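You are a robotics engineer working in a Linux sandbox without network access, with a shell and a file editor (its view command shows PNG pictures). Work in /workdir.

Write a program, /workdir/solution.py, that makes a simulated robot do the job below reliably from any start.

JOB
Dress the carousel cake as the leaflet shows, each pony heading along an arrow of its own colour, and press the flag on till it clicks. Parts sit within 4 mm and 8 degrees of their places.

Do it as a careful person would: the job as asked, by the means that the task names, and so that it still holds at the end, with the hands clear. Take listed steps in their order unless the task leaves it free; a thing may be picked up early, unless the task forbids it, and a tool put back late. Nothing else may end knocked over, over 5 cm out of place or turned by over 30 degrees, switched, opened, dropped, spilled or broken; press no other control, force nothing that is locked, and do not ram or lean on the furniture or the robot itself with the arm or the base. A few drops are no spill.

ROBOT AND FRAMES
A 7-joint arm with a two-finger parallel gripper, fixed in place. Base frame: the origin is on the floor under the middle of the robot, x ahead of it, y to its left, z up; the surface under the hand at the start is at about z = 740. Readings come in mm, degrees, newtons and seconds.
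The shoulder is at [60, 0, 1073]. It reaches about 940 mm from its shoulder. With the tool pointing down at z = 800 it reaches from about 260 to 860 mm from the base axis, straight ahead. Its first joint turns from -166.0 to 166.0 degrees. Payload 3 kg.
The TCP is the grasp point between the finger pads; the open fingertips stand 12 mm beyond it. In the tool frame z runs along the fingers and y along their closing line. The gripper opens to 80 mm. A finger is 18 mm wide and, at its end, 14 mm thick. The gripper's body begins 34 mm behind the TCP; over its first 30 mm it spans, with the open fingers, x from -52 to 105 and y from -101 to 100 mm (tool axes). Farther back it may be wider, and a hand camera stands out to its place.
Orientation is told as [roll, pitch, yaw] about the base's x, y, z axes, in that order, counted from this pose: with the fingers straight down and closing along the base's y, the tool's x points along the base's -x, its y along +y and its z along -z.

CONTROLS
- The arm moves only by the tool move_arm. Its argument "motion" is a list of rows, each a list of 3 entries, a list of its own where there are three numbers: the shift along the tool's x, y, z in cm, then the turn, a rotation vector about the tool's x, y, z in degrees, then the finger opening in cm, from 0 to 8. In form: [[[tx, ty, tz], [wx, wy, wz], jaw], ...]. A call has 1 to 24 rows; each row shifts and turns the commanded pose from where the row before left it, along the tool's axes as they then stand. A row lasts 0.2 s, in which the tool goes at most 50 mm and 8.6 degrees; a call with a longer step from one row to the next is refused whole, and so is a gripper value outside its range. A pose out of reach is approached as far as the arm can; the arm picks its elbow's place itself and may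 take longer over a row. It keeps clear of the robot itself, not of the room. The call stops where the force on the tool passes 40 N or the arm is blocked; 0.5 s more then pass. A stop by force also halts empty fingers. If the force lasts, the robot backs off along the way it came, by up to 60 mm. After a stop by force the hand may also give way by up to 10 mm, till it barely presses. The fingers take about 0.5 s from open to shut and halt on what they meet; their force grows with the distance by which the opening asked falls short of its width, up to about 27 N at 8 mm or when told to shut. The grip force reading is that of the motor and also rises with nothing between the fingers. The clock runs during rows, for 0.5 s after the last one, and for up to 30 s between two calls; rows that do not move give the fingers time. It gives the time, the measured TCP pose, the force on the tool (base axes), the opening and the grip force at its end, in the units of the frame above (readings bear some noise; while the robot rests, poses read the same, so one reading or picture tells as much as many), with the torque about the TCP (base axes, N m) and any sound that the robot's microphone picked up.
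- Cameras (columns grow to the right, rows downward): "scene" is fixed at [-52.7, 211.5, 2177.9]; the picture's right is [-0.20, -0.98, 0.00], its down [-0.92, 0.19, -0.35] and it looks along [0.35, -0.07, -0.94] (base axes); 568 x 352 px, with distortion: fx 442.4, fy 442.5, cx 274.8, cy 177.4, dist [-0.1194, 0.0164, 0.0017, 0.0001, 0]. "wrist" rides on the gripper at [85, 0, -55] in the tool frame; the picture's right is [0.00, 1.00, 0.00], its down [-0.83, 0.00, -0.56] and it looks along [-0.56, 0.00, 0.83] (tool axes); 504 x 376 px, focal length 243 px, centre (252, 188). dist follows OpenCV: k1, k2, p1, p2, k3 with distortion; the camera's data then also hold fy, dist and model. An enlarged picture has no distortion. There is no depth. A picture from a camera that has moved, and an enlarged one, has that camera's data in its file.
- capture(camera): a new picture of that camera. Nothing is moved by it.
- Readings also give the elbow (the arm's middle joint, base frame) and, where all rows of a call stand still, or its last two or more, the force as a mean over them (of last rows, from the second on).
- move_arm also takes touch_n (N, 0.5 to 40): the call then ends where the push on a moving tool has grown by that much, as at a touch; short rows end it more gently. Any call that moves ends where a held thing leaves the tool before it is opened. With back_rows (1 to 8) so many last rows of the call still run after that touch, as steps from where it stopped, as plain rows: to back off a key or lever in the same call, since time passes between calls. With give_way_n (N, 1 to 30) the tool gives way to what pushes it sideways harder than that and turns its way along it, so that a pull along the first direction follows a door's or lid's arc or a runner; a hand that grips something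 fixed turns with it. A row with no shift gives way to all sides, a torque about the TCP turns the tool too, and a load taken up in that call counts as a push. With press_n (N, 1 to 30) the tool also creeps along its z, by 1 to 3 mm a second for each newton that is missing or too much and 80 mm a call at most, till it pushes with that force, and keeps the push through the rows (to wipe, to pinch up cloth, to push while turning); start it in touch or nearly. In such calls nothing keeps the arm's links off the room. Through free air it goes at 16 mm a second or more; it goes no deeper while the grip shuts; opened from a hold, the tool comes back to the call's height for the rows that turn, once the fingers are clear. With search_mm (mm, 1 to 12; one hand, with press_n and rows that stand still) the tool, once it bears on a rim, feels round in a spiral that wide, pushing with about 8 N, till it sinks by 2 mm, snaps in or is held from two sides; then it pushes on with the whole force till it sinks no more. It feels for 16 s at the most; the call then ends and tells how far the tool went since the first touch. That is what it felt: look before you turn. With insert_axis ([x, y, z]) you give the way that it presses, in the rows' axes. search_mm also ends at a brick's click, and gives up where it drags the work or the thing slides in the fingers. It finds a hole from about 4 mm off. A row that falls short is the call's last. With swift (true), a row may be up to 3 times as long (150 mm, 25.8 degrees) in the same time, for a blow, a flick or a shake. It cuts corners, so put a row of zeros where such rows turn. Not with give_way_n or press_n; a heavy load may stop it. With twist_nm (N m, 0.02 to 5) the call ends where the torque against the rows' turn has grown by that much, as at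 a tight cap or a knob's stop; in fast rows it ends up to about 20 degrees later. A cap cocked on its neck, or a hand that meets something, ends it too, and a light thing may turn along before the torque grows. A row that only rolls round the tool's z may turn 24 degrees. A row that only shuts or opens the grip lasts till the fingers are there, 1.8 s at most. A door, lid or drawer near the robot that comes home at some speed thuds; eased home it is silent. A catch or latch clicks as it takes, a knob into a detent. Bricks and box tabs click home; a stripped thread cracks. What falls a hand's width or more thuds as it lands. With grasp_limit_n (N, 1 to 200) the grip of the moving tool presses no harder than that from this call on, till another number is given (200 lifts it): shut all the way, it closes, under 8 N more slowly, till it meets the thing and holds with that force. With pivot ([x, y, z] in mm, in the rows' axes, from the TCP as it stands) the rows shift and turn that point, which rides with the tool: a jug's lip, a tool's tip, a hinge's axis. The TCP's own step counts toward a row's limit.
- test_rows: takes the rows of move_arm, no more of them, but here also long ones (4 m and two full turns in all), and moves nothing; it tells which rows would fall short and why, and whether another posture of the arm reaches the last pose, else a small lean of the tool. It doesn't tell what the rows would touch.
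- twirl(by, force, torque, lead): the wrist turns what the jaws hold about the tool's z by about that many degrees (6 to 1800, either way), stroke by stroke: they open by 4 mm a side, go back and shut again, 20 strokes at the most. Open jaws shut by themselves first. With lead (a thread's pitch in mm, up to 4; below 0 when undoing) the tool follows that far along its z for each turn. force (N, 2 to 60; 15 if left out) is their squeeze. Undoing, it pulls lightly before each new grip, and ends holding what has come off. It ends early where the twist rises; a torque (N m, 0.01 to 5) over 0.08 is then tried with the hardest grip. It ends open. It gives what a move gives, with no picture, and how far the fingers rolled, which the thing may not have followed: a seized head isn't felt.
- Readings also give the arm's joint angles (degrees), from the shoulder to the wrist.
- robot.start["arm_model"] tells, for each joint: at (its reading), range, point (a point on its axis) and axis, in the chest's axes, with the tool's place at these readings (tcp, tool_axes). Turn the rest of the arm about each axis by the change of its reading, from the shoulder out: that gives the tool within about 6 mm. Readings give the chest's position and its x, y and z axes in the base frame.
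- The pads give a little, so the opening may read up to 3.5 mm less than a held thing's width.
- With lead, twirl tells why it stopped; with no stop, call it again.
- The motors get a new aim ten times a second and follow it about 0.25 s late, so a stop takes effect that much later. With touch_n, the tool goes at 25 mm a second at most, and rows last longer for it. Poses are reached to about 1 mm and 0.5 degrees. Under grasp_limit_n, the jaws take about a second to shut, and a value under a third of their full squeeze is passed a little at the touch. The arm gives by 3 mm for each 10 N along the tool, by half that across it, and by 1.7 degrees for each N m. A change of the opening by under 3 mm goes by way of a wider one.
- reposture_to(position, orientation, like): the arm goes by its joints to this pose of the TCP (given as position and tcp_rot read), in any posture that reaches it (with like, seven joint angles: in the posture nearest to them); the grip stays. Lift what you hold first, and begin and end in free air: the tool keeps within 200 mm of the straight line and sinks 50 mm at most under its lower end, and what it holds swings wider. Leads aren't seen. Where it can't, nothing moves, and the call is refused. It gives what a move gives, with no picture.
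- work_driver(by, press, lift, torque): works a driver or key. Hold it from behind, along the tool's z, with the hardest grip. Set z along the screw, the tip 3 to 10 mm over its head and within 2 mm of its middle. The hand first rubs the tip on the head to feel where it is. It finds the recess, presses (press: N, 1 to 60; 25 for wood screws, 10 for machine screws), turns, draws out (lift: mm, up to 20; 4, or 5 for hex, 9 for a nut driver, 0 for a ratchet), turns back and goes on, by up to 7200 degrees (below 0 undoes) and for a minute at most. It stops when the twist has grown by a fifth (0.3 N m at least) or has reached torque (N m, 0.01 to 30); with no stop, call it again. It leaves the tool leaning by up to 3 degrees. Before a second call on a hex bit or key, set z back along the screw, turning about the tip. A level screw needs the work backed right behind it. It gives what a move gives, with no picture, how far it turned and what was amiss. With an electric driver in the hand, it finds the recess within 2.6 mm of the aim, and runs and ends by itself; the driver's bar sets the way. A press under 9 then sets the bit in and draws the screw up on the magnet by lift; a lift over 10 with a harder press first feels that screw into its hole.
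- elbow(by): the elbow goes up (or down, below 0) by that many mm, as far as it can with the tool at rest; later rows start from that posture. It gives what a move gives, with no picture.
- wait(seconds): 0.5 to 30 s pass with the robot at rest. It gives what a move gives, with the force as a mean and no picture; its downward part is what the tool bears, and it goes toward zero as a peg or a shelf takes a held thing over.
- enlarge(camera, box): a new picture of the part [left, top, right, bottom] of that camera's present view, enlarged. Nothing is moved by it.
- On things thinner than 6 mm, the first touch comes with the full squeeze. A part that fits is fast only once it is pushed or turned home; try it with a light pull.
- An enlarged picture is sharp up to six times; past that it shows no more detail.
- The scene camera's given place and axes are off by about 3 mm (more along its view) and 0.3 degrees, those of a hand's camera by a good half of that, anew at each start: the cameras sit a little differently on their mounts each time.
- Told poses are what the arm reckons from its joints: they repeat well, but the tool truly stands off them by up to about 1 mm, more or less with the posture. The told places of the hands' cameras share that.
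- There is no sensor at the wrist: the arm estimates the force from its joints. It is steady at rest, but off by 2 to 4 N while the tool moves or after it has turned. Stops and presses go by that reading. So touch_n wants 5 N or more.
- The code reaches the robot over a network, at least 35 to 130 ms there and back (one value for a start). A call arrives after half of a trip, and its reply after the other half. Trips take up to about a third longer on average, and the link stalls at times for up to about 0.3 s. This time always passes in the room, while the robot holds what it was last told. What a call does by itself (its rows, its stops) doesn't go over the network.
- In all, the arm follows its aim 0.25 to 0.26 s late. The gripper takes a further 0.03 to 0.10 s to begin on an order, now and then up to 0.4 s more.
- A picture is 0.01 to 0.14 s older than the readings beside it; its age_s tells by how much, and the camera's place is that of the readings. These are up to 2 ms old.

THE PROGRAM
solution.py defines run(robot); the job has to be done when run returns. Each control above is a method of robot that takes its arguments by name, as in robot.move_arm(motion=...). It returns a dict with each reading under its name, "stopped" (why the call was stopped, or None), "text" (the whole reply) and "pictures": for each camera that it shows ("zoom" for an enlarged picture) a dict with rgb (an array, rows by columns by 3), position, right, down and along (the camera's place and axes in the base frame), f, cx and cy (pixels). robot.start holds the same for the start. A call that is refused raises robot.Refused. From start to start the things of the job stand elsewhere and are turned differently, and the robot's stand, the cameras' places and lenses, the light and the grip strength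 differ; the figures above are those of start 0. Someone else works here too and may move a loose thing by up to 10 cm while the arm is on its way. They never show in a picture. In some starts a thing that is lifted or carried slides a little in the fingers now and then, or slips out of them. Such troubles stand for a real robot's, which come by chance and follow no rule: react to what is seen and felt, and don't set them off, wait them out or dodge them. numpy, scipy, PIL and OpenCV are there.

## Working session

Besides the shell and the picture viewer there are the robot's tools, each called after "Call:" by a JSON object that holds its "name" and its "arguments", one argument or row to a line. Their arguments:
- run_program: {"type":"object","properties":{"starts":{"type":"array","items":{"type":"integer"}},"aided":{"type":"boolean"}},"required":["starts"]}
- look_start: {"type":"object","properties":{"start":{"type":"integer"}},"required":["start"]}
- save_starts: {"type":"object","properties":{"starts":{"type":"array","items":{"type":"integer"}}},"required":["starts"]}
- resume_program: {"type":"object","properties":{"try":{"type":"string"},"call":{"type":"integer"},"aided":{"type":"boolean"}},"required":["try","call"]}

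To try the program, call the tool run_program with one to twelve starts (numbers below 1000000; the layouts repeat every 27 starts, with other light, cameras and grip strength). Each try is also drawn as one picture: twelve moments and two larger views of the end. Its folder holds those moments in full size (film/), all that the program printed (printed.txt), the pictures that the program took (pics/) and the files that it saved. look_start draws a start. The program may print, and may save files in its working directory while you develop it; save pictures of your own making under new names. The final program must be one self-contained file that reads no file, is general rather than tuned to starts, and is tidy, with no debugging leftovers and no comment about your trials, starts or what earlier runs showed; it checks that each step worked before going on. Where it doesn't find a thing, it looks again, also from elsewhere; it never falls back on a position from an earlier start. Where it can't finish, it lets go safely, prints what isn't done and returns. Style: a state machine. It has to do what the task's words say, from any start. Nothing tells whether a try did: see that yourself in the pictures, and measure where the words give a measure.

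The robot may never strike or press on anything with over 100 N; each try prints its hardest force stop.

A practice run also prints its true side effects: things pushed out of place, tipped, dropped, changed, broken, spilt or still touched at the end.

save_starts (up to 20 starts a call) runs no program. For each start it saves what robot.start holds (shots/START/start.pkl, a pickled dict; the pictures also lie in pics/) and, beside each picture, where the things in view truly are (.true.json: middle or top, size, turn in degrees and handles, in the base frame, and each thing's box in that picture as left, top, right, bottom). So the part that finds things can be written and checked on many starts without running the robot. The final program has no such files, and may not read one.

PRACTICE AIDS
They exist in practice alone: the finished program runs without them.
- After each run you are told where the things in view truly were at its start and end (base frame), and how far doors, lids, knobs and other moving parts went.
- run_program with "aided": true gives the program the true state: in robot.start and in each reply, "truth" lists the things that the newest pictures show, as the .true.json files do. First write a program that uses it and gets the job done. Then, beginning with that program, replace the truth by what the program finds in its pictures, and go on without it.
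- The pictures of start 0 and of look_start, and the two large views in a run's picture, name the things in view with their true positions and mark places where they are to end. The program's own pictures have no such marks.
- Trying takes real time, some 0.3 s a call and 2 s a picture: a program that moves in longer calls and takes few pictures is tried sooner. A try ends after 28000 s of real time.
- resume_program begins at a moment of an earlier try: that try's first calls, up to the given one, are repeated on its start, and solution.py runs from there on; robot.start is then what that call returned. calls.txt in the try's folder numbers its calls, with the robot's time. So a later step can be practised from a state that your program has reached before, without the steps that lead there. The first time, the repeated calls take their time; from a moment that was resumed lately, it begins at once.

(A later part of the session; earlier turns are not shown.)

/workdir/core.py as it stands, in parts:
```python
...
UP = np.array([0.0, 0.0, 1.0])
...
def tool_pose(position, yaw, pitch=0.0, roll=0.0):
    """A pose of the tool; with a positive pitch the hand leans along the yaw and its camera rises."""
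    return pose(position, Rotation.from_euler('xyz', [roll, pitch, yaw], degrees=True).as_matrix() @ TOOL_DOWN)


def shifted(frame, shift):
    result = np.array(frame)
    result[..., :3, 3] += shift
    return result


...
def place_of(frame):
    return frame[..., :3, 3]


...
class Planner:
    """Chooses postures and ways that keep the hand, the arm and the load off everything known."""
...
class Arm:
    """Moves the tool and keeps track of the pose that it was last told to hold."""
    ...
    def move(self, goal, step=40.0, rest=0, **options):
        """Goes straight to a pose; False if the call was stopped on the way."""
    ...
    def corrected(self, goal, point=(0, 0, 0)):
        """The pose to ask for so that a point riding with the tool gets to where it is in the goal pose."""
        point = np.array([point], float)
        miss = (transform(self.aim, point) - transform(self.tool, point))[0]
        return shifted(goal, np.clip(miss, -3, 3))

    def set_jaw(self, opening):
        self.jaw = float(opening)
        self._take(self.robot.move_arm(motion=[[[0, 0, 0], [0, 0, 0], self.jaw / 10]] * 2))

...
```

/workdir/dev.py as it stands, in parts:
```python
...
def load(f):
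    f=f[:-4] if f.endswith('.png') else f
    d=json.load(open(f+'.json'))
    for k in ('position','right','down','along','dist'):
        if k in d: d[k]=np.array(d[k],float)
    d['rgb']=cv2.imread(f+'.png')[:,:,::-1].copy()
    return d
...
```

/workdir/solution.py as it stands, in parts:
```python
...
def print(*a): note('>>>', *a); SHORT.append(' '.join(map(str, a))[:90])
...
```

```bash
cd /workdir && cat src/d5_finding.py src/e1_transfers.py src/e2_kit.py
```

```text
# ----------------------------------------------------------------------------------------------
# Finding things anywhere on the table
# ----------------------------------------------------------------------------------------------
def on_axis(*heights):
    return np.outer(heights, UP)


ARROW_COLOURS = ('blue', 'yellow', 'pink') * 2
ARROW_TINTS = {'blue': (0, -1, 0), 'yellow': (-0.7, 0.7, 0), 'pink': (1, 0, 0)}
PONY_FLANK = np.array([(-13, 24), (-12, 31), (-14, 38), (0, 30.5), (10, 24), (10, 31), (8, 36), (12, 42), (17, 49)])
# Paints that give a standing thing away however it is turned: (points, paint, blur in mm, share that is enough).
CUES = {
    'cake': [(np.vstack([circle(48, CAKE_HEIGHT, 12), circle(88, CAKE_HEIGHT, 12)]), 'white', 2, 0.9),
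             (circle(RING_RADIUS, CAKE_HEIGHT, 25), 'dark', 2, 0.5), (on_axis(CAKE_HEIGHT), 'dark', 4, 0.3)],
    'canopy': [(np.vstack([circle(35, 40, 7), circle(82, 18, 11)]), paint, 4, 0.5) for paint in ('pink', 'blue')]
    + [(on_axis(55, 62, 70), 'yellow', 5, 0.3)],
    'pole': [(on_axis(*range(40, 161, 15)), 'yellow', 4, 0.8)],
    'stick': [(on_axis(STICK_LENGTH - 1), 'white', 2.5, 0.7), (on_axis(*range(60, 125, 8)), 'pink', 3, 0.1)],
    **{f'{colour} pony': [(on_axis(33), colour, 10, 0.3), (on_axis(28), 'dark', 10, 0.4)] for colour in ARROW_TINTS},
    'bead': [(on_axis(11), 'green', 6, 0.7)],
    'flag': [(on_axis(6, 16), 'yellow', 4, 0.5), (circle(13, 48, 8), 'pink', 5, 0.1)],
}
# The turn after which a kind looks the same again, and how far from a cue's peak it may stand.
SYMMETRY = {'cake': 60, 'canopy': 30, 'pole': 1, 'stick': 180, 'pony': 360, 'bead': 1, 'flag': 360}
CUE_ERROR = {'cake': 8, 'canopy': 10, 'pole': 6, 'stick': 5, 'pony': 18, 'bead': 7, 'flag': 8}
LEAST_SUPPORT = {'cake': 0.45, 'canopy': 0.4, 'pole': 0.3, 'stick': 0.26, 'pony': 0.26, 'bead': 0.36, 'flag': 0.34}
LOOSE_KINDS = ('canopy', 'bead', 'flag')


def kind_of(label):
    return label.split()[-1]


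def uncovered(picture, known):
    """Where a picture shows neither the hand nor one of these balls."""
    mask = picture.clear.astype(np.uint8)
    for pixel, radius in zip(picture.project(known[:, :3]), known[:, 3] * picture.scale_at(known[:, :3])):
        cv2.circle(mask, (int(pixel[0]), int(pixel[1])), int(min(radius, 200)) + 1, 0, -1)
    return mask.astype(bool)


def votes(pictures, cues, spots, known):
    """How well the paints in the pictures fit a thing standing on each of the spots."""
    total, views = np.zeros((2, len(cues), len(spots)))
    for picture in pictures:
        free = uncovered(picture, known)
        shown = np.flatnonzero(picture.shows(picture.project(spots + cues[0][0].mean(0))))
        for index, (points, name, blur, enough) in enumerate(cues if len(shown) else []):
            paint = cv2.GaussianBlur(picture.paints[name] * free, (0, 0), blur * np.median(picture.scale_at(spots[shown])))
            pixels = picture.project(spots[shown, None] + points)
            seen = picture.look_up(free, pixels)
            share = (picture.look_up(paint, pixels) * seen).sum(1) / np.maximum(seen.sum(1), 1)
            usable = seen.mean(1) > 0.6
            total[index, shown] += usable * np.tanh(share / enough)
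            views[index, shown] += usable
    return (total / (views + 0.7)).prod(0) ** (1 / len(cues))


def candidates(pictures, label, spots, known, count):
    """The likeliest spots, apart from each other and from known things, for a thing with this label."""
    score, chosen = votes(pictures, CUES[label], spots, known), []
    while len(chosen) < count and score.max() > 0.08:
        spot = spots[score.argmax()]
        score[np.linalg.norm((spots - spot)[:, :2], axis=1) < 2 * CUE_ERROR[kind_of(label)] + 4] = 0
        if not (np.linalg.norm(known[:, :2] - spot[:2], axis=1) < known[:, 3] + 4)[known[:, 2] < spot[2] + 70].any():
            chosen.append(spot)
    return chosen


def best_views(pictures, kind, frame, blockers, count=3):
    """The pictures, each from another place, that show a thing largest."""
    points = placed(frame, SHAPES[kind])[::1 + len(SHAPES[kind]) // 20, :3]

    def worth(picture):
        seen = picture.shows(picture.project(points)) & ~hidden_by(blockers, picture.eye, points)
        slant = np.hypot(*unit(picture.eye - points.mean(0))[:2])
        return (seen * picture.scale_at(points)).mean() * seen.mean() * (0.5 + slant)

    chosen = []
    for picture in sorted(pictures, key=worth, reverse=True):
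        if worth(picture) > 0.15 and all(np.linalg.norm(picture.eye - other.eye) > 20 for other in chosen):
            chosen.append(picture)
    return chosen[:count]


def examine(pictures, kind, spot, blockers):
    """The best fit of a thing standing near a spot, however it is turned."""
    pictures = best_views(pictures, kind, pose(spot), blockers)
    sector, reach = min(SYMMETRY[kind], 45), CUE_ERROR[kind]
    starts = [upright(spot, yaw) for yaw in np.arange(0, SYMMETRY[kind], sector)]
    moves = displacements(span(reach, 2), span(min(reach, 10), 2), 0, 0, 0, span(sector / 2, 2 * SPIN_SEARCH[kind][1]))
    spreads = (2, 2, 3 if kind == 'cake' else 0.5, 0, 0, 3 if sector > 1 else 0)
    return best_of(fitted(pictures, kind, start, spreads, start, blockers, (3, 2, 1.2, 0.8))
                   for start in likeliest(pictures, kind, starts, moves, 1.2, 3, blockers))


def pony_colour(pictures, frame):
    """The paint that covers most of a pony's near flank, or None if none does."""
    shares, slant = dict.fromkeys(ARROW_TINTS, 0.0), 0.0
    for picture in best_views(pictures, 'pony', frame, NOTHING):
        side = unit(transform(inverse(frame), picture.eye[None])[0] - UP * 35)[1]
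        pixels = picture.project(transform(frame, in_xz(PONY_FLANK, 4 * np.sign(side))))
        slant += side ** 2
        for colour in shares:
            shares[colour] += side ** 2 * picture.look_up(picture.paints[colour], pixels).mean()
    colour = max(shares, key=shares.get)
    return colour if shares[colour] > 0.35 * slant else None


def turned_by_colours(pictures, kind, frame):
    """Turns the frame of the cake or the canopy, whose edges repeat, so that its colours match too."""
    if kind == 'cake':
        samples = np.array([(16, -7), (19, 0), (16, 7), (0, 6.5), (0, -6.5), (-17, 0)])
        points = np.vstack([on_icing(samples, index) for index in range(6)])
        tints = np.repeat([ARROW_TINTS[colour] for colour in ARROW_COLOURS], len(samples), 0)
    else:
        points = on_roof(np.arange(15.0, 360, 30), np.full(12, 60.0))
        tints = np.outer([1, -1] * 6, ARROW_TINTS['pink'])

    def match(turned):
        drawn = [(picture, picture.project(transform(turned, points))) for picture in pictures]
        return sum((picture.look_up(picture.tints, pixels) * tints).sum() for picture, pixels in drawn
                   if picture.shows(pixels).all())

    return max((frame @ upright((0, 0, 0), SYMMETRY[kind] * turn) for turn in range(3)), key=match)


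def find(pictures, label, spots, known, count=1):
    """Up to so many things with this label on the given spots; known things hide what is behind them."""
    kind, found = kind_of(label), []
    sightings = [examine(pictures, kind, spot, known) for spot in candidates(pictures, label, spots, known, count + 4)]
    for sighting in sorted(sightings, key=lambda sighting: -sighting.support):
        frame = sighting.frame
        if kind == 'canopy':
            frame = turned_by_colours(pictures, kind, frame)
        if (sighting.support > LEAST_SUPPORT[kind] and (kind != 'pony' or label == f'{pony_colour(pictures, frame)} pony')
                and all(distance(frame, other) > 25 for other in found)):
            found.append(frame)
    return found[:count]


def table_spots(board, kind):
    """Where a kind of thing may stand: parts from the racks well on the board, loose ones on the table too."""
    spots = np.array(list(itertools.product(range(-159, 250, 3), range(-470, 460, 3), [0.0])))
    overhang = (np.abs(spots[:, :2]) - BOARD_HALF).max(1)
    spots[overhang > 0, 2] = -BOARD_THICKNESS
    return transform(board, spots[overhang < (np.inf if kind in LOOSE_KINDS else -25)])


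# ----------------------------------------------------------------------------------------------
# How each part is taken and set down
# ----------------------------------------------------------------------------------------------
def grip(x, z, yaw, pitch, penalty=0.0):
    """A pose of the tool in a part's frame, with the cost of using it."""
    return tool_pose((x, 0, z), yaw, pitch), penalty


class Handling:
    """How a kind of part is handled.

    width is its size between the pads and opening that of the fingers round it; lifts are the rises at the pick and at
    the seat, depth is how far it sinks into its seat, and slide is how far it may slip and still be held safely.
    """

    def __init__(self, grips, spins, width, opening, lifts, depth, slide):
        self.grips, self.spins, self.width, self.opening = grips, spins, width, opening
        self.lifts, self.depth, self.slide = lifts, depth, slide


ALL_ROUND = range(0, 360, 30)
HANDLING = {
    'pole': Handling([grip(0, 198, 0, 0)], ALL_ROUND, 8, 30, (110, 75), HOLE_DEPTH, 14),
    'stick': Handling([grip(0, 115, 0, 0), grip(0, 123, 0, 0, 2), grip(0, 123, 0, -15, 8)], ALL_ROUND, 10, 30,
                      (160, 150), HOLE_DEPTH, 12),
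    'pony': Handling([grip(-17, 43, 180, 27), grip(16, 47, 0, 27), grip(-19, 42, 180, 21, 3), grip(18, 47, 0, 22, 3)],
                     [0], 8, 22, (160, 190), TAB_DEPTH, 8),
    'canopy': Handling([grip(0, 72, yaw, 0) for yaw in (0, 30)], range(0, 360, 60), 26, 52, (215, 110), 60, 5),
    'bead': Handling([grip(0, 16, 0, pitch, abs(pitch) / 6) for pitch in (0, 15, -15, 30, -30, 45)], range(0, 360, 15),
                     25, 44, (120, 80), 32, 5),
    'flag': Handling([grip(0, 40, yaw + skew, pitch, abs(pitch) / 6 + abs(skew) / 10) for yaw in (0, 180)
                      for skew in (0, 20, -20) for pitch in (0, 15, -15, 30, -30)], [0], 4, 24, (120, 70), 12, 9),
}
ROUND_KINDS = ('pole', 'stick', 'bead')
RELAY_GRIPS = [grip(x, z, yaw, pitch, 3) for x, z in ((-14, 40), (14, 46)) for yaw in (0, 180) for pitch in (-16, 0, 16)]


def centred_in_fingers(kind, held):
    """How a part, given in the tool's frame, lies once the pads have closed on it."""
    if kind == 'pony':
        turn = np.cross(held[:3, 1], (0, np.sign(held[1, 1]), 0))
    else:
        turn = np.cross(held[:3, 2], unit(held[:3, 2] * (1, 0, 1)))
    result = pose(axes=rotation(np.degrees(turn))) @ held
    result[1, 3] = 0
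    return result


class Part:
    """A part of the kit; its frame is None while it is not known where it is."""

    def __init__(self, name, label, frame=None):
        self.name, self.label, self.kind, self.frame = name, label, kind_of(label), frame
        self.seated, self.mishaps = False, 0

    def at(self, frame):
        return Part(self.name, self.label, frame)


class Transfer:
    """A way to take a part from where it is to a seat, with one grip."""

    def __init__(self, part, pick, place, cost, ignore):
        self.part, self.pick, self.place, self.cost, self.ignore = part, pick, place, cost, ignore
        self.seat = place.goal @ inverse(pick.goal) @ part.frame


def ways_to(planner, part, frames, grips, lift, ignore):
    """For each grip, the approaches to the part as it would stand in any of these frames."""
    goals = [frame @ tool for frame in frames for tool, _ in grips]
    found = planner.approaches(goals, lift, HANDLING[part.kind].opening, ignore)
    return [[way for way in found if way.index % len(grips) == index] for index in range(len(grips))]


def best_transfer(planner, part, seats, grips=None, ignore=()):
    """The cheapest transfer of a part to any of the seats, given as (frame, penalty), or None."""
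    handling = HANDLING[part.kind]
    grips = grips or handling.grips
    ignore = [part.name, *ignore]
    picks = ways_to(planner, part, [part.frame @ upright((0, 0, 0), spin) for spin in handling.spins], grips,
                    handling.lifts[0], ignore)
    usable = [index for index, ways in enumerate(picks) if ways]
    if not usable:
        return None
    grips, picks = [grips[index] for index in usable], [picks[index] for index in usable]
    places = ways_to(planner, part, [frame for frame, _ in seats], grips, handling.lifts[1], ignore)
    best = None
    for (_, penalty), pick_ways, place_ways in zip(grips, picks, places):
        for pick, place in itertools.product(pick_ways, place_ways):
            cost = (pick.cost + place.cost + penalty + seats[place.index // len(grips)][1]
                    + np.abs(pick.hover - place.hover).max() / 60)
            if best is None or cost < best.cost:
                best = Transfer(part, pick, place, cost, ignore)
    return best


def spun(frame, spins, penalty=0.0):
    return [(frame @ upright((0, 0, 0), spin), penalty) for spin in spins]


def pony_seat(cake, index):
    return cake @ upright(heading(60.0 * index) * RING_RADIUS + UP * (CAKE_HEIGHT - TAB_DEPTH), 60 * index + 90)


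def stick_seat(cake, index):
    return cake @ pose(heading(60.0 * index + 30) * RING_RADIUS + UP * (CAKE_HEIGHT - HOLE_DEPTH))


def axis_seat(cake, kind):
    """Where the parts on the cake's axis belong."""
    pole = CAKE_HEIGHT - HOLE_DEPTH
    bead = pole + POLE_LENGTH - 32
    height = {'pole': pole, 'tip': pole + POLE_LENGTH, 'canopy': bead - CANOPY_HEIGHT, 'bead': bead, 'flag': bead + BEAD_HEIGHT}[kind]
    return cake @ upright(UP * height, -90)


def pony_transfer(planner, cake, ponies, free_arrows, free_slots):
    """The next move of a pony: onto an arrow of its colour, or else into a rack slot from which it can get there."""
    def onto(pony, arrows, ignore=()):
        return best_transfer(planner, pony, [(pony_seat(cake, index), 0.0) for index in arrows], ignore=ignore)

    def cost_of(transfer):
        return 60.0 if transfer is None else transfer.cost

    names, share = [pony.name for pony in ponies], {}
    for colour in ARROW_TINTS:
        herd = [pony for pony in ponies if pony.label == f'{colour} pony']
        arrows = [index for index in free_arrows if ARROW_COLOURS[index] == colour]
        costs = {(pony, index): cost_of(onto(pony, [index], names)) for pony in herd for index in arrows}
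        pairings = [list(zip(order, places)) for order in itertools.permutations(herd)
                    for places in itertools.permutations(arrows)]
        share.update(min(pairings, key=lambda pairs: sum(costs[pair] for pair in pairs)))
    direct = min((onto(pony, [index]) for pony, index in share.items()), key=cost_of, default=None)
    if direct is not None:
        return direct
    best = None
    for (pony, index), slot, spin in itertools.product(share.items(), free_slots, (0, 180)):
        seat = slot @ upright((0, 0, 0), spin)
        onward = onto(pony.at(seat), [index])
        relay = onward and best_transfer(planner, pony, [(seat, onward.cost)], HANDLING['pony'].grips + RELAY_GRIPS)
        if relay and (best is None or relay.cost < best.cost):
            best = relay
    return best


def finishing_transfer(planner, cake, part):
    """The transfer of the pole, canopy, bead or flag to the cake's axis, turned as the leaflet shows if it can be."""
    seat = axis_seat(cake, part.kind)
    if part.kind == 'flag':
        seats = spun(seat, [0]) + spun(seat, [180], 8.0) + spun(seat, [60, 120, 240, 300], 15.0)
    else:
        seats = spun(seat, range(0, 360, 60 if part.kind == 'canopy' else 30))
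    return best_transfer(planner, part, seats, ignore=['pole'] if part.kind == 'canopy' else [])


def parking_transfer(planner, cake, part, stays):
    """A move to open board for a small part that the built carousel would put out of reach, or None.

    stays names the things that will still be where they are when the part's turn comes.
    """
    later = planner.imagining({name: planner.things[name] for name in stays if name in planner.things})
    for kind in ('pole', 'canopy'):
        later.put(kind, kind, axis_seat(cake, kind))
    for index in range(6):
        later.put(f'pony {index}', 'pony', pony_seat(cake, index))
        later.put(f'stick {index}', 'stick', stick_seat(cake, index))

    def cost_later(frame):
        transfer = finishing_transfer(later, cake, part.at(frame))
        return np.inf if transfer is None else transfer.cost

    limit = cost_later(part.frame)
    if limit < 13:
        return None
    spots = transform(planner.board, np.array([(x, y, 0.0) for x in range(-110, 91, 25) for y in range(-410, -209, 25)]))
    room = ball_gap(balls(spots + UP * 10, 0)[:, None], planner.obstacles([part.name]))
    open_spots = (room > 42) & (np.linalg.norm(spots - place_of(cake), axis=1) > 235)
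    comfort = np.minimum(room, 70) - 0.2 * np.abs(np.linalg.norm(spots[:, :2], axis=1) - 520)
    chosen = spots[open_spots][np.argsort(-comfort[open_spots])[:3]]
    seats = [(upright(spot, yaw), 0.0) for spot in chosen for yaw in range(0, 360, 45)]
    if part.kind == 'flag':
        seats = [(seat, cost_later(seat) / 2) for seat, _ in seats]
    transfer = best_transfer(planner, part, seats) if seats else None
    return transfer if transfer and transfer.cost < limit + 4 else None


# ----------------------------------------------------------------------------------------------
# What is known of the kit, and what to move next
# ----------------------------------------------------------------------------------------------
STEPS = ('pole', 'pony', 'stick', 'canopy', 'bead', 'flag')
# Large things are looked for first, as they hide the others.
CONTENTS = ['canopy', 'pole', *['stick'] * 6, *sorted(f'{colour} pony' for colour in ARROW_COLOURS), 'bead', 'flag']
PONY_BULK = slab((-16, 16), (0, 0), 30, 8)


class Kit:
    """The cake and the parts, kept in step with the planner's obstacles."""

    def __init__(self, planner):
        self.planner, self.cake = planner, None
        self.parts = [Part(label if CONTENTS.count(label) == 1 else f'{label} {index}', label)
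                      for index, label in enumerate(CONTENTS)]
        self.rack_slots, self.tidied = [], False

    def set_board(self, board):
        self.planner.board = board
        self.planner.things['furniture'] = furniture(board)

    def set_cake(self, cake):
        for part in self.parts:
            if part.seated:
                self.set_part(part, cake @ inverse(self.cake) @ part.frame)
        self.cake = cake
        self.planner.put('cake', 'cake', cake)

    def set_part(self, part, frame):
        part.frame = frame
        if frame is None:
            self.planner.things.pop(part.name, None)
        else:
            self.planner.put(part.name, part.kind, frame)

    def found(self, part, frame):
        """Notes a part that a search has turned up, with the stand or rack slot that it is in."""
        self.set_part(part, frame)
        self.tidied = False
        if part.kind == 'pole' and 'stand' not in self.planner.things:
            self.planner.put('stand', 'stand', upright(place_of(frame), yaw_of(self.planner.board)))
        if part.kind == 'pony' and all(distance(frame, slot) > 20 for slot in self.rack_slots):
            self.rack_slots.append(frame)

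    def of(self, *kinds):
        return [part for part in self.parts if part.kind in kinds]

    @property
    def lost(self):
        return [part for part in self.parts if part.frame is None]

    @property
    def step(self):
        """The kind of part whose turn it is, or None when all are seated."""
        return next((kind for kind in STEPS if not all(part.seated for part in self.of(kind))), None)

    def on_cake(self, frame):
        return np.linalg.norm(place_of(frame - self.cake)[:2]) < 95

    def blockers(self, but=None):
        """Balls for all that can hide something in a picture."""
        shapes = [placed(part.frame, PONY_BULK if part.kind == 'pony' else SHAPES[part.kind])
                  for part in self.parts if part.name in self.planner.things and part is not but]
        return np.vstack(shapes + [self.planner.things['furniture']])

    def is_free(self, seat):
        return all(distance(part.frame, seat) > 12 for part in self.of('pony', 'stick') if part.frame is not None)

    def parking(self):
        """A transfer that gets the bead or the flag out of a place from which it could not be taken later."""
        stays = ['furniture', 'cake', 'stand', 'flag']
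        waiting = [part for part in self.of('bead', 'flag') if part.frame is not None and not part.seated]
        return next(filter(None, (parking_transfer(self.planner, self.cake, part, stays) for part in waiting)), None)

    def next_transfer(self):
        """The next move of a part, or None if there is none that the arm can make."""
        if not self.tidied:
            transfer = self.parking()
            if transfer:
                return transfer
            self.tidied = True
        waiting = [part for part in self.of(self.step) if not part.seated]
        if self.step == 'pony':
            arrows = [index for index in range(6) if self.is_free(pony_seat(self.cake, index))]
            return pony_transfer(self.planner, self.cake, waiting, arrows, list(filter(self.is_free, self.rack_slots)))
        if self.step == 'stick':
            holes = filter(self.is_free, (stick_seat(self.cake, index) for index in range(6)))
            return next(filter(None, (best_transfer(self.planner, part, spun(hole, ALL_ROUND))
                                      for hole in holes for part in waiting)), None)
        return finishing_transfer(self.planner, self.cake, waiting[0])
```

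```bash
cd /workdir && cat dev_tail.py build.sh ed.py shw.py data.py; cat env.sh; ls runs/015_start0
```

```text
import pickle, time, traceback, sys, builtins
OUT = open('out.txt', 'w'); SHORT = []
def note(*a): builtins.print(*a, file=OUT, flush=True)
def print(*a): note('>>>', *a); SHORT.append(' '.join(map(str, a))[:90])
class Logged:
    def __init__(self, robot):
        self._r, self.start, self.Refused = robot, robot.start, robot.Refused
        self.n, self.tag, self.log, self.extra = 0, 'start', [], {}
        self._keep('start', {}, robot.start)
    def _keep(self, name, kw, r):
        self.log.append(dict(n=self.n, tag=self.tag, call=name, kw=kw, extra=dict(self.extra), reply={k: v for k, v in r.items() if k not in ('pictures', 'text')}, notes=self.notes(r), cam=list(r.get('pictures') or {})))
    def notes(self, r):
        skip = ('t', 'position', 'tcp_rot', 'wrist_force', 'ft_torque', 'opening', 'finger_force', 'joint angles', 'elbow', 'chest position', 'chest axes', 'mean force')
        return [l[:110] for l in r['text'].split('\n') if l.split(':')[0] not in skip and not l.startswith('joints allow')]
    def __getattr__(self, name):
        def call(**kw):
            self.n += 1
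            try: r = getattr(self._r, name)(**kw)
            except self.Refused as e: print('REFUSED', self.n, name, str(e)[:50]); note(kw); raise
            self._keep(name, kw, r); self.last = r
            if name in ('capture', 'enlarge'): note(f'  [{self.n}] pic')
            elif 'position' in r and (r.get('stopped') or self.notes(r) or 'INSERT' in self.tag):
                note(f"  [{self.n}] {name[:4]} t{r['t']} {r['position']} {r['tcp_rot']} F{r['wrist_force']} op{r['opening']} {self.notes(r) or ''}")
            return r
        return call
def _spy(name):
    f = globals()[name]
    def g(*a, **k):
        s = f(*a, **k); d = inverse(a[2]) @ s.frame
        note(f'     {name} {a[1]} support {s.support:.2f} moved {np.round(place_of(s.frame - a[2]), 1)} tilt {tilt_of(d):.1f} yaw {yaw_of(d):.1f}'); return s
    globals()[name] = g
_spy('measure_held'); _spy('measure_standing')
def _state(name):
    f = getattr(Job, name)
    def g(self):
        r = self.arm.robot; t0 = time.time(); p = self.part
        r.tag = f"{p.name if p else ''}:{name.upper()}"
        r.extra = dict(part=p and p.name, kind=p and p.kind, frame=p and p.frame, held=self.held, seat=self.seat, cake=self.kit.cake, mounting=self.camera.mounting.copy())
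        note(f'{r.tag} n{r.n} t{self.arm.reading["t"]}')
        nxt = f(self); HOOK(self, name)
        if name == 'choose' and self.part:
            t = self.transfer; note(f'== {self.part.name} cost {t.cost:.1f}', np.round(place_of(self.part.frame)), '->', np.round(place_of(t.seat)), 'tilt', round(180 - tilt_of(t.pick.goal)), f'{time.time() - t0:.0f}s')
            if not self.kit.on_cake(t.seat): SHORT.append('park ' + self.part.name)
        if name == 'calibrate': note('   mounting', np.round(place_of(self.camera.mounting), 1), 'cake', np.round(place_of(self.kit.cake), 1), round(yaw_of(self.kit.cake), 1))
        if name == 'aim': note('   seat moved', np.round(place_of(self.seat - self.transfer.seat), 1), 'goal moved', np.round(place_of(self.goal - self.way.goal), 1), round(angle_between(self.goal, self.way.goal), 1))
        if name == 'survey':
            state = dict(cake=self.kit.cake, board=self.planner.board, parts={q.name: q.frame for q in self.kit.parts}, joints=self.arm.joints)
            if not os.path.exists('survey.pkl'): pickle.dump(state, open('survey.pkl', 'wb'))
            note('   lost', [q.name for q in self.kit.lost], f'{time.time() - t0:.0f}s')
            if self.kit.lost: SHORT.append('lost ' + str([q.name for q in self.kit.lost]))
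            if STOP_AFTER_SURVEY: return State.END
        return nxt
    setattr(Job, name, g)
import os
for _s in State:
    if _s is not State.END: _state(_s.name.lower())
STOP_AFTER_SURVEY = False
def HOOK(job, name): pass
def run(robot):
    r = Logged(robot); t0 = time.time()
    try: Job(r).run()
    except Exception: print(traceback.format_exc()[-90:]); note(traceback.format_exc())
    pickle.dump(r.log, open('log.pkl', 'wb'))
    builtins.print(' | '.join(SHORT)[-700:], f'[{time.time() - t0:.0f}s]')
cat src/[a-e]*.py > core.py
cat core.py dev_tail.py $1 > solution.py
def sub(p,*pairs):
    s=open(p).read()
    for a,b in pairs:
        assert a in s,(p,a)
        s=s.replace(a,b)
    open(p,'w').write(s)
def between(p,a,b=None):
    s=open(p).read(); i=s.index(a); return s[i:s.index(b,i)] if b else s[i:]
from vis import *
import sys
r=glob.glob('runs/'+sys.argv[1])[0]; L=log(r); a,b=int(sys.argv[2]),int(sys.argv[3])
E=[e for e in L if e['cam'] and a<=e['n']<=b and e['n']>0]
sheet([rawpic(r,e)['rgb'] for e in E],int(sys.argv[4]) if len(sys.argv)>4 else 3,'pics/s.png',float(sys.argv[5]) if len(sys.argv)>5 else 1,[f"{e['n']} {e['tag']}" for e in E])
import pickle,glob,json,cv2,numpy as np,re,os
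from core import *
def runs(pat='01[23]_*'): return sorted(glob.glob('runs/'+pat))
def log(run):
    L=pickle.load(open(run+'/log.pkl','rb'))
    ns=sorted({int(os.path.basename(f).split('_')[0]) for f in glob.glob(run+'/pics/*.png')})
    E=[e for e in L if e['cam']]
    assert len(ns)==len(E),(run,len(ns),len(E))
    for e,n in zip(E,ns): e['file']=n
    last=None
    for e in L:
        if 'position' in e['reply'] and (last is None or e['call'] not in ('capture','enlarge')): last=e['reply']
        e['tool']=tool_pose(last['position'],last['tcp_rot'][2],last['tcp_rot'][1],last['tcp_rot'][0]); e['opening']=last['opening']
    return L
def rawpic(run,e,cam=None):
    cam=cam or e['cam'][0]
    f=f"{run}/pics/{e['file']:03d}_{cam}"
    d=json.load(open(f+'.json')); d['rgb']=cv2.imread(f+'.png')[:,:,::-1].copy(); return d
def pic(run,e,mounting=None,cam=None):
    if mounting is None: mounting=e['extra'].get('mounting',np.eye(4))
    if isinstance(mounting,dict): mounting=mounting['wrist']
    return Picture(rawpic(run,e,cam),mounting,e['tool'],e['opening'])
def pics(L,pat): return [e for e in L if e['cam'] and re.search(pat,e['tag'])]
def tool_at(L,e):
    r=[x for x in L if x['n']<=e['n'] and 'position' in x['reply']][-1]['reply']
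    return tool_pose(r['position'],r['tcp_rot'][2],r['tcp_rot'][1],r['tcp_rot'][0])
def sheet(ims,cols,out,scale=1,labels=None):
    o=[]
    for i,im in enumerate(ims):
        im=np.ascontiguousarray(im[:,:,::-1]) if im.ndim==3 else cv2.cvtColor(im,cv2.COLOR_GRAY2BGR)
        if scale!=1: im=cv2.resize(im,None,fx=scale,fy=scale,interpolation=cv2.INTER_AREA if scale<1 else cv2.INTER_CUBIC)
        if labels: cv2.putText(im,str(labels[i]),(3,12),0,0.45,(0,255,0),1)
        o.append(im)
    H=max(i.shape[0] for i in o);W=max(i.shape[1] for i in o)
    o=[cv2.copyMakeBorder(i,0,H-i.shape[0]+2,0,W-i.shape[1]+2,0) for i in o]
    while len(o)%cols: o.append(o[0]*0)
    cv2.imwrite(out,np.vstack([np.hstack(o[i:i+cols]) for i in range(0,len(o),cols)]))
def true_cake(L):
    t=[t for t in L[0]['reply']['truth'] if t['name']=='iced cake'][0]
    return upright((t['centre'][0],t['centre'][1],752),t['yaw']+90)
export OMP_NUM_THREADS=1 OPENBLAS_NUM_THREADS=1 MALLOC_TRIM_THRESHOLD_=1000000000 MALLOC_MMAP_THRESHOLD_=1000000000
calls.txt
film
film.png
log.pkl
out.txt
pics
printed.txt
solution.py
survey.pkl
```

```bash
cd /workdir && grep -n "canopy:" runs/015_start0/out.txt | head -30; sed -n '/^canopy:CHOOSE\|^stick.*:CHOOSE n35/,$p' runs/015_start0/out.txt | cut -c1-220 | tail -70; sed -n 370,390p runs/015_start0/calls.txt | cut -c1-200
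```

```text
353:canopy:SIGHT_TIP n355 t583.9
356:canopy:APPROACH n359 t589.6
363:canopy:GRASP n365 t595.9
364:canopy:LIFT n368 t600.4
367:canopy:CARRY n371 t603.8
368:canopy:AIM n374 t612.1
372:canopy:INSERT n376 t612.9
376:canopy:RELEASE n379 t623.7
377:canopy:VERIFY n381 t626.0
382:>>> VERIFY, canopy: the part does not stand where it was set down
383:canopy:RECOVER n384 t627.4
384:canopy:CHOOSE n384 t627.4
stick 7:CHOOSE n354 t582.5
== canopy cost 1.7 [ 417. -234.  752.] -> [413. 125. 922.] tilt 0 1s
canopy:SIGHT_TIP n355 t583.9
  [359] pic
     measure_standing tip support 0.81 moved [ 0.6 -0.3  0.2] tilt 0.0 yaw 0.0
canopy:APPROACH n359 t589.6
  [363] pic
     measure_standing canopy support 0.81 moved [ 0.1 -0.8 -0. ] tilt 0.0 yaw 0.1
     measure_standing bead support 0.65 moved [-0.4  0.3 -0.1] tilt 0.0 yaw 0.0
     measure_standing flag support 0.65 moved [-1.1 -0.  -0. ] tilt 0.0 yaw -12.2
  [365] pic
     measure_standing canopy support 0.89 moved [ 0.4  0.  -0.3] tilt 0.0 yaw -0.0
canopy:GRASP n365 t595.9
canopy:LIFT n368 t600.4
  [371] pic
     measure_held canopy support 0.77 moved [-0.8  1.   0.3] tilt 0.5 yaw 0.2
canopy:CARRY n371 t603.8
canopy:AIM n374 t612.1
  [376] pic
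     measure_held canopy support 0.80 moved [-1.7  0.8  0.2] tilt 0.9 yaw 0.3
   seat moved [ 0.6 -0.3  0. ] goal moved [ 1.2 -0.8 -0.4] 1.0
canopy:INSERT n376 t612.9
  [377] move t618.0 [414.6, 124.1, 1065.7] [-0.8, 0.2, 89.5] F[0.1, -0.3, -1.2] op24.5 
  [378] move t619.0 [414.2, 124.1, 1055.6] [-0.8, 0.2, 89.5] F[0.8, 0.3, 0.2] op24.5 
  [379] move t623.7 [415.1, 124.3, 993.5] [-0.8, 0.2, 89.5] F[-2.0, 0.4, 0.6] op24.5 
canopy:RELEASE n379 t623.7
canopy:VERIFY n381 t626.0
  [382] pic
     measure_standing canopy support 0.27 moved [1.6 0.2 0.2] tilt 0.0 yaw -2.2
  [384] pic
     measure_standing canopy support 0.32 moved [ 3.  -0.7  0.7] tilt 0.0 yaw -1.0
>>> VERIFY, canopy: the part does not stand where it was set down
canopy:RECOVER n384 t627.4
canopy:CHOOSE n384 t627.4
:SURVEY n384 t627.4
  [388] pic
  [389] pic
  [391] pic
  [392] pic
  [395] pic
  [396] pic
  [398] pic
  [399] pic
  [401] pic
  [402] pic
  [406] pic
  [407] pic
  [410] pic
  [411] pic
  [414] pic
  [415] pic
  [418] pic
  [419] pic
  [421] pic
  [422] pic
  [428] pic
  [429] pic
  [432] pic
  [433] pic
  [435] pic
  [436] pic
  [440] pic
  [441] pic
>>> A canopy was not found.
   lost ['canopy'] 60s
:WITHDRAW n441 t689.9
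>>> Not done: canopy, bead, flag.
370 603.8 s move_arm
371 603.8 s enlarge
372 609.6 s reposture_to
373 611.0 s reposture_to
374 612.1 s reposture_to
375 612.9 s move_arm
376 613.0 s enlarge
377 618.0 s move_arm
378 619.0 s move_arm
379 623.7 s move_arm
380 624.9 s move_arm
381 626.0 s move_arm
382 626.1 s enlarge
383 627.4 s move_arm
384 627.5 s enlarge
385 630.1 s reposture_to
386 632.4 s reposture_to
387 633.6 s move_arm
388 633.6 s capture
389 633.7 s enlarge
390 635.4 s reposture_to
```

```bash
cd /workdir && awk '/^canopy:SIGHT_TIP/{f=1} f' runs/015_start5/out.txt | cut -c1-220 | head -90
```

```text
canopy:SIGHT_TIP n367 t627.8
  [370] pic
     measure_standing tip support 0.79 moved [ 1.2 -1.7  0.1] tilt 0.0 yaw -0.0
canopy:APPROACH n370 t630.4
  [374] pic
     measure_standing canopy support 0.73 moved [ 0.5 -1.   0. ] tilt 0.0 yaw -0.0
     measure_standing bead support 0.60 moved [0.6 0.9 0. ] tilt 0.0 yaw 0.0
     measure_standing flag support 0.53 moved [ 0.7  1.  -0.1] tilt 0.0 yaw -2.1
  [376] pic
     measure_standing canopy support 0.78 moved [-0.2 -3.1 -0.1] tilt 0.0 yaw -0.1
canopy:GRASP n376 t636.8
canopy:LIFT n379 t641.4
  [382] pic
     measure_held canopy support 0.78 moved [-1.  -0.4  0. ] tilt 0.4 yaw -0.0
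canopy:CARRY n382 t644.7
canopy:AIM n385 t654.2
  [387] pic
     measure_held canopy support 0.78 moved [ 0.3 -0.1  0.1] tilt 0.3 yaw 0.0
   seat moved [ 1.2 -1.7  0. ] goal moved [ 0.3 -0.7 -0.4] 0.4
canopy:INSERT n387 t654.9
  [388] move t660.1 [514.3, 225.6, 1065.0] [0.0, 0.2, 150.2] F[0.0, 0.3, 1.1] op24.5 
  [389] move t661.1 [513.5, 226.4, 1056.6] [0.4, -0.2, 150.2] F[1.5, -0.1, -1.4] op24.5 
  [390] move t665.9 [513.8, 226.1, 993.7] [0.3, -0.1, 150.2] F[-1.3, -0.2, 1.6] op24.5 
canopy:RELEASE n390 t665.9
canopy:VERIFY n392 t668.2
  [393] pic
     measure_standing canopy support 0.75 moved [-0.7  0.   0.2] tilt 0.0 yaw 0.2
canopy:CHOOSE n394 t669.7
== bead cost 6.6 [382.  14. 752.] -> [514. 227. 994.] tilt 15 2s
bead:SIGHT_TIP n395 t671.7
  [398] pic
     measure_standing tip support 0.84 moved [ 1.4 -1.7  0.1] tilt 0.0 yaw -0.0
bead:APPROACH n398 t673.7
  [402] pic
     measure_standing bead support 0.65 moved [ 0.6 -1.5 -0.3] tilt 0.0 yaw 0.0
  [404] pic
     measure_standing bead support 0.86 moved [ 1.2 -2.9 -0.2] tilt 0.0 yaw 0.0
bead:GRASP n404 t679.4
bead:LIFT n407 t683.7
  [410] pic
     measure_held bead support 0.79 moved [ 0.4 -0.6  0.7] tilt 1.0 yaw 0.1
bead:CARRY n410 t686.2
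bead:AIM n412 t691.4
  [414] pic
     measure_held bead support 0.79 moved [ 0.3 -1.   0.4] tilt 0.8 yaw -0.1
   seat moved [ 1.4 -1.7  0. ] goal moved [ 1.2 -0.7 -0.7] 0.8
bead:INSERT n414 t692.1
  [415] move t695.4 [515.1, 226.1, 1053.7] [0.2, -14.2, 149.9] F[-0.3, 0.0, -1.5] op22.6 
  [416] move t696.4 [515.1, 225.9, 1044.4] [0.2, -14.2, 149.8] F[0.1, -0.1, 2.6] op22.6 
  [417] move t699.4 [514.7, 226.0, 1009.8] [0.2, -14.2, 149.8] F[-0.9, 0.8, -0.6] op22.6 
bead:RELEASE n417 t699.4
bead:VERIFY n419 t701.7
  [420] pic
     measure_standing bead support 0.89 moved [-0.1  0.1 -0.2] tilt 0.0 yaw -0.0
bead:CHOOSE n421 t702.9
== flag cost 4.9 [450.  25. 752.] -> [ 514.  227. 1014.] tilt 0 2s
flag:SIGHT_TIP n422 t705.2
  [425] pic
     measure_standing tip support 0.89 moved [ 0.2 -2.1  0.3] tilt 0.0 yaw -0.0
flag:APPROACH n425 t708.1
  [430] pic
     measure_standing flag support 0.59 moved [ 0.7 -1.9 -0. ] tilt 0.0 yaw 0.4
  [432] pic
     measure_standing flag support 0.64 moved [ 1.2 -2.4 -0.2] tilt 0.0 yaw 0.0
flag:GRASP n432 t716.3
flag:LIFT n435 t720.9
  [438] pic
     measure_held flag support 0.47 moved [-0.9 -0.1 -0.9] tilt 0.4 yaw -10.0
flag:CARRY n438 t723.4
flag:AIM n441 t733.0
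  [443] pic
     measure_held flag support 0.45 moved [-1.3  0.1 -0.9] tilt 0.3 yaw 0.1
   seat moved [ 0.2 -2.1  0. ] goal moved [ 1.6 -1.9  1.4] 0.4
flag:INSERT n443 t733.8
  [444] move t739.0 [514.8, 225.2, 1078.3] [0.0, 0.0, 109.9] F[-0.2, -0.7, 1.2] op3.6 
  [445] move t739.9 [515.0, 225.2, 1070.6] [0.0, 0.0, 109.9] F[-0.1, -0.5, 0.4] op3.6 
  [446] move t741.9 [515.3, 225.9, 1054.7] [-0.1, -0.3, 109.9] F[-1.7, 0.5, 4.6] op3.6 ['heard: snap']
flag:RELEASE n446 t741.9
flag:VERIFY n448 t744.6
  [449] pic
     measure_standing flag support 0.44 moved [0.1 0.3 0.2] tilt 0.0 yaw -10.4
flag:CHOOSE n450 t745.8
:WITHDRAW n450 t745.8
>>> The carousel is dressed and the flag has clicked.
```

```bash
cd /workdir && . ./env.sh && python - <<'E'
import pickle
L=pickle.load(open('runs/015_start0/log.pkl','rb'))
calls=[(e['call'],e['kw']) for e in L if 377<=e['n']<=381]
for c in calls: print(c[0],len(c[1]['motion']),c[1]['motion'][0],{k:v for k,v in c[1].items() if k!='motion'})
src='''
CALLS=%r
def run(robot):
    def show(tag):
        r=robot.capture(camera='wrist')
        print(tag,[(t['name'],t.get('centre') or t.get('top'),t.get('tilt')) for t in r['truth'] if any(k in t['name'] for k in ('pole','canopy','cake'))])
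        return r
    r=show('begin')
    print([t for t in r['truth'] if 'pole' in t['name']])
    for i,(name,kw) in enumerate(CALLS):
        if i in (2,4):
            m=kw['motion']; n=len(m)//3+1
            for j in range(0,len(m),n):
                r=robot.move_arm(**{**kw,'motion':m[j:j+n]}); print(r['position'],r['wrist_force']); show(f'{i}.{j}')
        else:
            r=getattr(robot,name)(**kw); print(r['position'],r['wrist_force']); show(i)
'''%calls
open('solution.py','w').write(src)
E
```

```text
move_arm 3 [[0.026963234660208453, -0.02180098277923498, 0.7265178027336905], [0.28342134505449795, 0.010593860559530932, 0.09410811662476067], 0.0] {'touch_n': 10}
move_arm 2 [[-0.005101553935536139, 0.006450832502460015, 0.4745291786520759], [0.0, 0.0, 0.0], 0.0] {'touch_n': 10}
move_arm 21 [[-0.0010672394908907482, 0.0024292497234225875, 0.2956694382237218], [0.0, 0.0, 0.0], 0.0] {'touch_n': 12}
move_arm 2 [[0, 0, 0], [0, 0, 0], 5.2] {}
move_arm 3 [[0.003395139496986189, -0.02227386768248623, -1.499830773069502], [0.0, 0.0, 0.0], 5.2] {}
```

Call:
{"name": "resume_program", "arguments": {
  "try": "015_start0",
  "call": 376,
  "aided": true
}}

```text
start 0: the program ran to its end; ended at 625 s after 17 calls; force stops 0; side effects: none; picture: runs/016_start0/film.png
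truly, at the start (base frame, mm): iced cake middle [415.0, 125.0, 791.0], turned -90.0 degrees; pink pony biscuit middle [330.0, 510.0, 782.0], turned -90.0 degrees; blue pony biscuit middle [410.0, 423.0, 782.0], turned -90.0 degrees; yellow pony biscuit middle [490.0, 510.0, 782.0], turned 90.0 degrees; pink pony biscuit middle [490.0, 423.0, 782.0], turned 90.0 degrees; blue pony biscuit middle [410.0, 510.0, 782.0], turned -90.0 degrees; yellow pony biscuit middle [330.0, 423.0, 782.0], turned -90.0 degrees; candy stick middle [330.0, 350.0, 819.0], turned -90.0 degrees; candy stick middle [410.0, 350.0, 819.0], turned -90.0 degrees; candy stick middle [490.0, 350.0, 819.0], turned -90.0 degrees; candy stick middle [330.0, 295.0, 819.0], turned -90.0 degrees; candy stick middle [410.0, 295.0, 819.0], turned -90.0 degrees; candy stick middle [490.0, 295.0, 819.0], turned -90.0 degrees; centre pole middle [502.0, -57.0, 863.0], turned -90.0 degrees; striped canopy middle [419.0, -235.0, 788.0], turned 76.0 degrees; wooden bead middle [404.0, -85.0, 762.0], turned 99.0 degrees
truly, at the end (base frame, mm): iced cake middle [415.0, 125.0, 791.0], turned -90.0 degrees; centre pole middle [417.0, 125.0, 915.0], turned -90.0 degrees; striped canopy middle [419.0, 125.0, 958.0], turned 150.0 degrees; cake parts board middle [412.0, 125.0, 758.0], turned -90.0 degrees; carousel leaflet middle [665.0, -185.0, 873.0], turned -90.0 degrees
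begin [('iced cake', [415.0, 125.0, 791.0], 0), ('centre pole', [415.0, 125.0, 915.0], 0), ('striped canopy', [414.0, 126.0, 1052.0], 1)]
[{'name': 'centre pole', 'centre': [415.0, 125.0, 915.0], 'size': [16.0, 16.0, 222.0], 'yaw': -90.0, 'tilt': 0, 'foot_top_z': [804.0, 1026.0]}]
[414.5, 123.9, 1065.7] [0.6, 0.6, -2.0]
0 [('iced cake', [415.0, 125.0, 791.0], 0), ('centre pole', [415.0, 125.0, 915.0], 0), ('striped canopy', [415.0, 125.0, 1031.0], 0)]
[414.3, 124.2, 1055.8] [-0.1, -1.0, 2.4]
1 [('iced cake', [415.0, 125.0, 791.0], 0), ('centre pole', [415.0, 125.0, 915.0], 0), ('striped canopy', [415.0, 125.0, 1021.0], 0)]
[414.7, 124.5, 1032.1] [-0.3, 1.5, -1.7]
2.0 [('iced cake', [415.0, 125.0, 791.0], 0), ('centre pole', [415.0, 125.0, 915.0], 0), ('striped canopy', [415.0, 125.0, 997.0], 0)]
[415.7, 124.4, 1008.6] [0.4, -1.1, 0.2]
2.8 [('iced cake', [415.0, 125.0, 791.0], 0), ('centre pole', [416.0, 125.0, 915.0], 0), ('striped canopy', [416.0, 125.0, 973.0], 0)]
[415.1, 124.3, 993.6] [0.6, 1.3, 0.2]
2.16 [('iced cake', [415.0, 125.0, 791.0], 0), ('centre pole', [415.0, 125.0, 915.0], 0), ('striped canopy', [416.0, 125.0, 958.0], 0)]
[415.1, 124.3, 993.6] [0.3, 1.3, 0.0]
3 [('iced cake', [415.0, 125.0, 791.0], 0), ('centre pole', [418.0, 125.0, 915.0], 2), ('striped canopy', [420.0, 124.0, 958.0], 2)]
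[415.3, 124.3, 1022.8] [0.0, 0.5, -1.8]
4.0 [('iced cake', [415.0, 125.0, 791.0], 0), ('centre pole', [417.0, 125.0, 915.0], 1), ('striped canopy', [419.0, 125.0, 958.0], 1)]
[415.3, 124.2, 1038.3] [-0.6, 0.1, -2.0]
4.2 [('iced cake', [415.0, 125.0, 791.0], 0), ('centre pole', [417.0, 125.0, 915.0], 1), ('striped canopy', [419.0, 125.0, 958.0], 1)]
```

```bash
cd /workdir && cat > x1.py <<'E'

def run(robot):
    pl = Planner(robot.start); arm = Arm(robot, pl); arm.jaw = 0
    def show():
        r = robot.capture(camera='wrist')
        return [(round(t['centre'][0]-415), round(t['centre'][1]-125), round(t['centre'][2]), t['tilt']) for t in r['truth'] if any(k in t['name'] for k in ('pole','canopy'))]
    def at(dx, dy, z, roll=0, pitch=0): return tool_pose((414.6+dx, 124.3+dy, z), 89.5, pitch, roll)
    arm.move(at(0,0,1066)); arm.move(arm.corrected(at(0,0,1056)))
    V = [(0,0,0,0,0),(0,0,-0.5,0,0),(0.6,0,-0.5,-0.8,0),(0.6,0,0.7,-0.8,0),(1.5,0,0,0,0),(1.5,0,1,0,0),(-1.5,0,0,0,0),(0,1.5,0,0,0),(0,0,0,-2,0),(0,0,0,0,2),(3,0,0,0,0),(0,0,0,0,0),(0,0,-2,0,0),(0,0,2,0,0)]
    for dx, dy, dz, roll, pitch in V:
        arm.move(at(dx,dy,1004,roll,pitch), 5)
        arm.move(arm.corrected(at(dx,dy,994+dz,roll,pitch)), 3)
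        p = np.round(place_of(arm.tool)-(414.6,124.3,994),1); f = arm.reading['wrist_force']; a = show()
        arm.set_jaw(52); b = show()
        arm.move(shifted(arm.aim, UP*25)); c = show()
        print((dx,dy,dz,roll,pitch), p, a[-1], '|', b[-1], '|', c[-1])
        arm.move(at(0,0,994)); arm.set_jaw(0); arm.move(at(0,0,1006), 5)
E
cat core.py x1.py > solution.py
```

```text
(no output)
```

Call:
{"name": "resume_program", "arguments": {
  "try": "015_start0",
  "call": 376,
  "aided": true
}}

```text
start 0: the program ran to its end; ended at 723 s after 142 calls; force stops 0; side effects: carousel canopy is still touched; picture: runs/017_start0/film.png
truly, at the start (base frame, mm): iced cake middle [415.0, 125.0, 791.0], turned -90.0 degrees; pink pony biscuit middle [330.0, 510.0, 782.0], turned -90.0 degrees; blue pony biscuit middle [410.0, 423.0, 782.0], turned -90.0 degrees; yellow pony biscuit middle [490.0, 510.0, 782.0], turned 90.0 degrees; pink pony biscuit middle [490.0, 423.0, 782.0], turned 90.0 degrees; blue pony biscuit middle [410.0, 510.0, 782.0], turned -90.0 degrees; yellow pony biscuit middle [330.0, 423.0, 782.0], turned -90.0 degrees; candy stick middle [330.0, 350.0, 819.0], turned -90.0 degrees; candy stick middle [410.0, 350.0, 819.0], turned -90.0 degrees; candy stick middle [490.0, 350.0, 819.0], turned -90.0 degrees; candy stick middle [330.0, 295.0, 819.0], turned -90.0 degrees; candy stick middle [410.0, 295.0, 819.0], turned -90.0 degrees; candy stick middle [490.0, 295.0, 819.0], turned -90.0 degrees; centre pole middle [502.0, -57.0, 863.0], turned -90.0 degrees; striped canopy middle [419.0, -235.0, 788.0], turned 76.0 degrees; wooden bead middle [404.0, -85.0, 762.0], turned 99.0 degrees
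truly, at the end (base frame, mm): iced cake middle [415.0, 125.0, 791.0], turned -90.0 degrees; centre pole middle [415.0, 126.0, 915.0], turned -90.0 degrees; striped canopy middle [415.0, 127.0, 970.0], turned 151.0 degrees; cake parts board middle [412.0, 125.0, 758.0], turned -90.0 degrees; carousel leaflet middle [665.0, -185.0, 873.0], turned -90.0 degrees
(0, 0, 0, 0, 0) [-0.2 -0.1  0.6] (0, 0, 959, 1) | (0, 0, 958, 0) | (0, 0, 958, 0)
(0, 0, -0.5, 0, 0) [ 0.  -0.1  0. ] (0, 0, 958, 1) | (0, 0, 958, 0) | (0, 0, 958, 0)
(0.6, 0, -0.5, -0.8, 0) [ 0.8 -0.1  0.3] (2, 1, 958, 1) | (1, 0, 958, 0) | (1, 0, 958, 0)
(0.6, 0, 0.7, -0.8, 0) [ 0.7 -0.1  0.5] (2, 0, 959, 1) | (1, 0, 958, 0) | (1, 0, 958, 0)
(1.5, 0, 0, 0, 0) [ 1.6 -0.2  0.4] (2, 0, 958, 0) | (1, 0, 958, 0) | (1, 0, 958, 0)
(1.5, 0, 1, 0, 0) [ 1.5 -0.6  0.6] (2, 0, 959, 0) | (1, 0, 958, 0) | (1, 0, 958, 0)
(-1.5, 0, 0, 0, 0) [-1.2 -0.3  0.5] (-1, 0, 958, 0) | (0, 0, 958, 0) | (0, 0, 958, 0)
(0, 1.5, 0, 0, 0) [0.  1.7 0.6] (0, 2, 958, 0) | (0, 1, 958, 0) | (0, 1, 958, 0)
(0, 0, 0, -2, 0) [ 0.  -0.1  0.5] (1, 1, 958, 2) | (1, 0, 958, 0) | (1, 0, 958, 0)
(0, 0, 0, 0, 2) [ 0.  -0.7  0.9] (0, -1, 958, 2) | (0, 0, 958, 0) | (0, 0, 958, 0)
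(3, 0, 0, 0, 0) [ 3.7 -0.4  1.2] (4, 0, 958, 0) | (1, 0, 958, 0) | (1, 0, 958, 0)
(0, 0, 0, 0, 0) [0.4 0.3 1. ] (1, 1, 958, 0) | (0, 0, 958, 0) | (0, 0, 958, 0)
(0, 0, -2, 0, 0) [ 1.  -0.6  0.1] (1, 1, 958, 0) | (1, 0, 958, 0) | (1, 0, 958, 0)
(0, 0, 2, 0, 0) [-0.2 -0.2  2. ] (0, 1, 960, 0) | (0, 1, 958, 0) | (0, 1, 958, 0)
```

```bash
cd /workdir && cat > x1.py <<'E'

def run(robot):
    pl = Planner(robot.start); arm = Arm(robot, pl); arm.jaw = 0
    def show():
        r = robot.capture(camera='wrist')
        return [(round(t['centre'][0]-415), round(t['centre'][1]-125), round(t['centre'][2]), t['tilt']) for t in r['truth'] if any(k in t['name'] for k in ('pole','canopy'))]
    print(show())
    r = robot.move_arm(motion=[[[0,0,0],[0,0,0],2.9]]); print(r['opening'], r['t'], show())
    r = robot.wait(seconds=1); print(show())
    r = robot.move_arm(motion=[[[0,0,0],[0,0,0],5.2]]); print(r['opening'], r['t'], show())
    r = robot.wait(seconds=3); print(show())
E
cat core.py x1.py > solution.py
```

```text
(no output)
```

Call:
{"name": "resume_program", "arguments": {
  "try": "015_start0",
  "call": 379,
  "aided": true
}}

```text
start 0: the program ran to its end; ended at 631 s after 9 calls; force stops 0; side effects: none; picture: runs/018_start0/film.png
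truly, at the start (base frame, mm): iced cake middle [415.0, 125.0, 791.0], turned -90.0 degrees; pink pony biscuit middle [330.0, 510.0, 782.0], turned -90.0 degrees; blue pony biscuit middle [410.0, 423.0, 782.0], turned -90.0 degrees; yellow pony biscuit middle [490.0, 510.0, 782.0], turned 90.0 degrees; pink pony biscuit middle [490.0, 423.0, 782.0], turned 90.0 degrees; blue pony biscuit middle [410.0, 510.0, 782.0], turned -90.0 degrees; yellow pony biscuit middle [330.0, 423.0, 782.0], turned -90.0 degrees; candy stick middle [330.0, 350.0, 819.0], turned -90.0 degrees; candy stick middle [410.0, 350.0, 819.0], turned -90.0 degrees; candy stick middle [490.0, 350.0, 819.0], turned -90.0 degrees; candy stick middle [330.0, 295.0, 819.0], turned -90.0 degrees; candy stick middle [410.0, 295.0, 819.0], turned -90.0 degrees; candy stick middle [490.0, 295.0, 819.0], turned -90.0 degrees; centre pole middle [502.0, -57.0, 863.0], turned -90.0 degrees; striped canopy middle [419.0, -235.0, 788.0], turned 76.0 degrees; wooden bead middle [404.0, -85.0, 762.0], turned 99.0 degrees
truly, at the end (base frame, mm): iced cake middle [415.0, 125.0, 791.0], turned -90.0 degrees; centre pole middle [415.0, 125.0, 915.0], turned -90.0 degrees; striped canopy middle [415.0, 125.0, 958.0], turned 150.0 degrees; cake parts board middle [412.0, 125.0, 758.0], turned -90.0 degrees; carousel leaflet middle [665.0, -185.0, 873.0], turned -90.0 degrees
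[(0, 0, 915, 0), (1, 0, 958, 0)]
29.2 624.8 [(0, 0, 915, 0), (0, 0, 958, 0)]
[(0, 0, 915, 0), (0, 0, 958, 0)]
52.2 627.2 [(0, 0, 915, 0), (0, 0, 958, 0)]
[(0, 0, 915, 0), (0, 0, 958, 0)]
```

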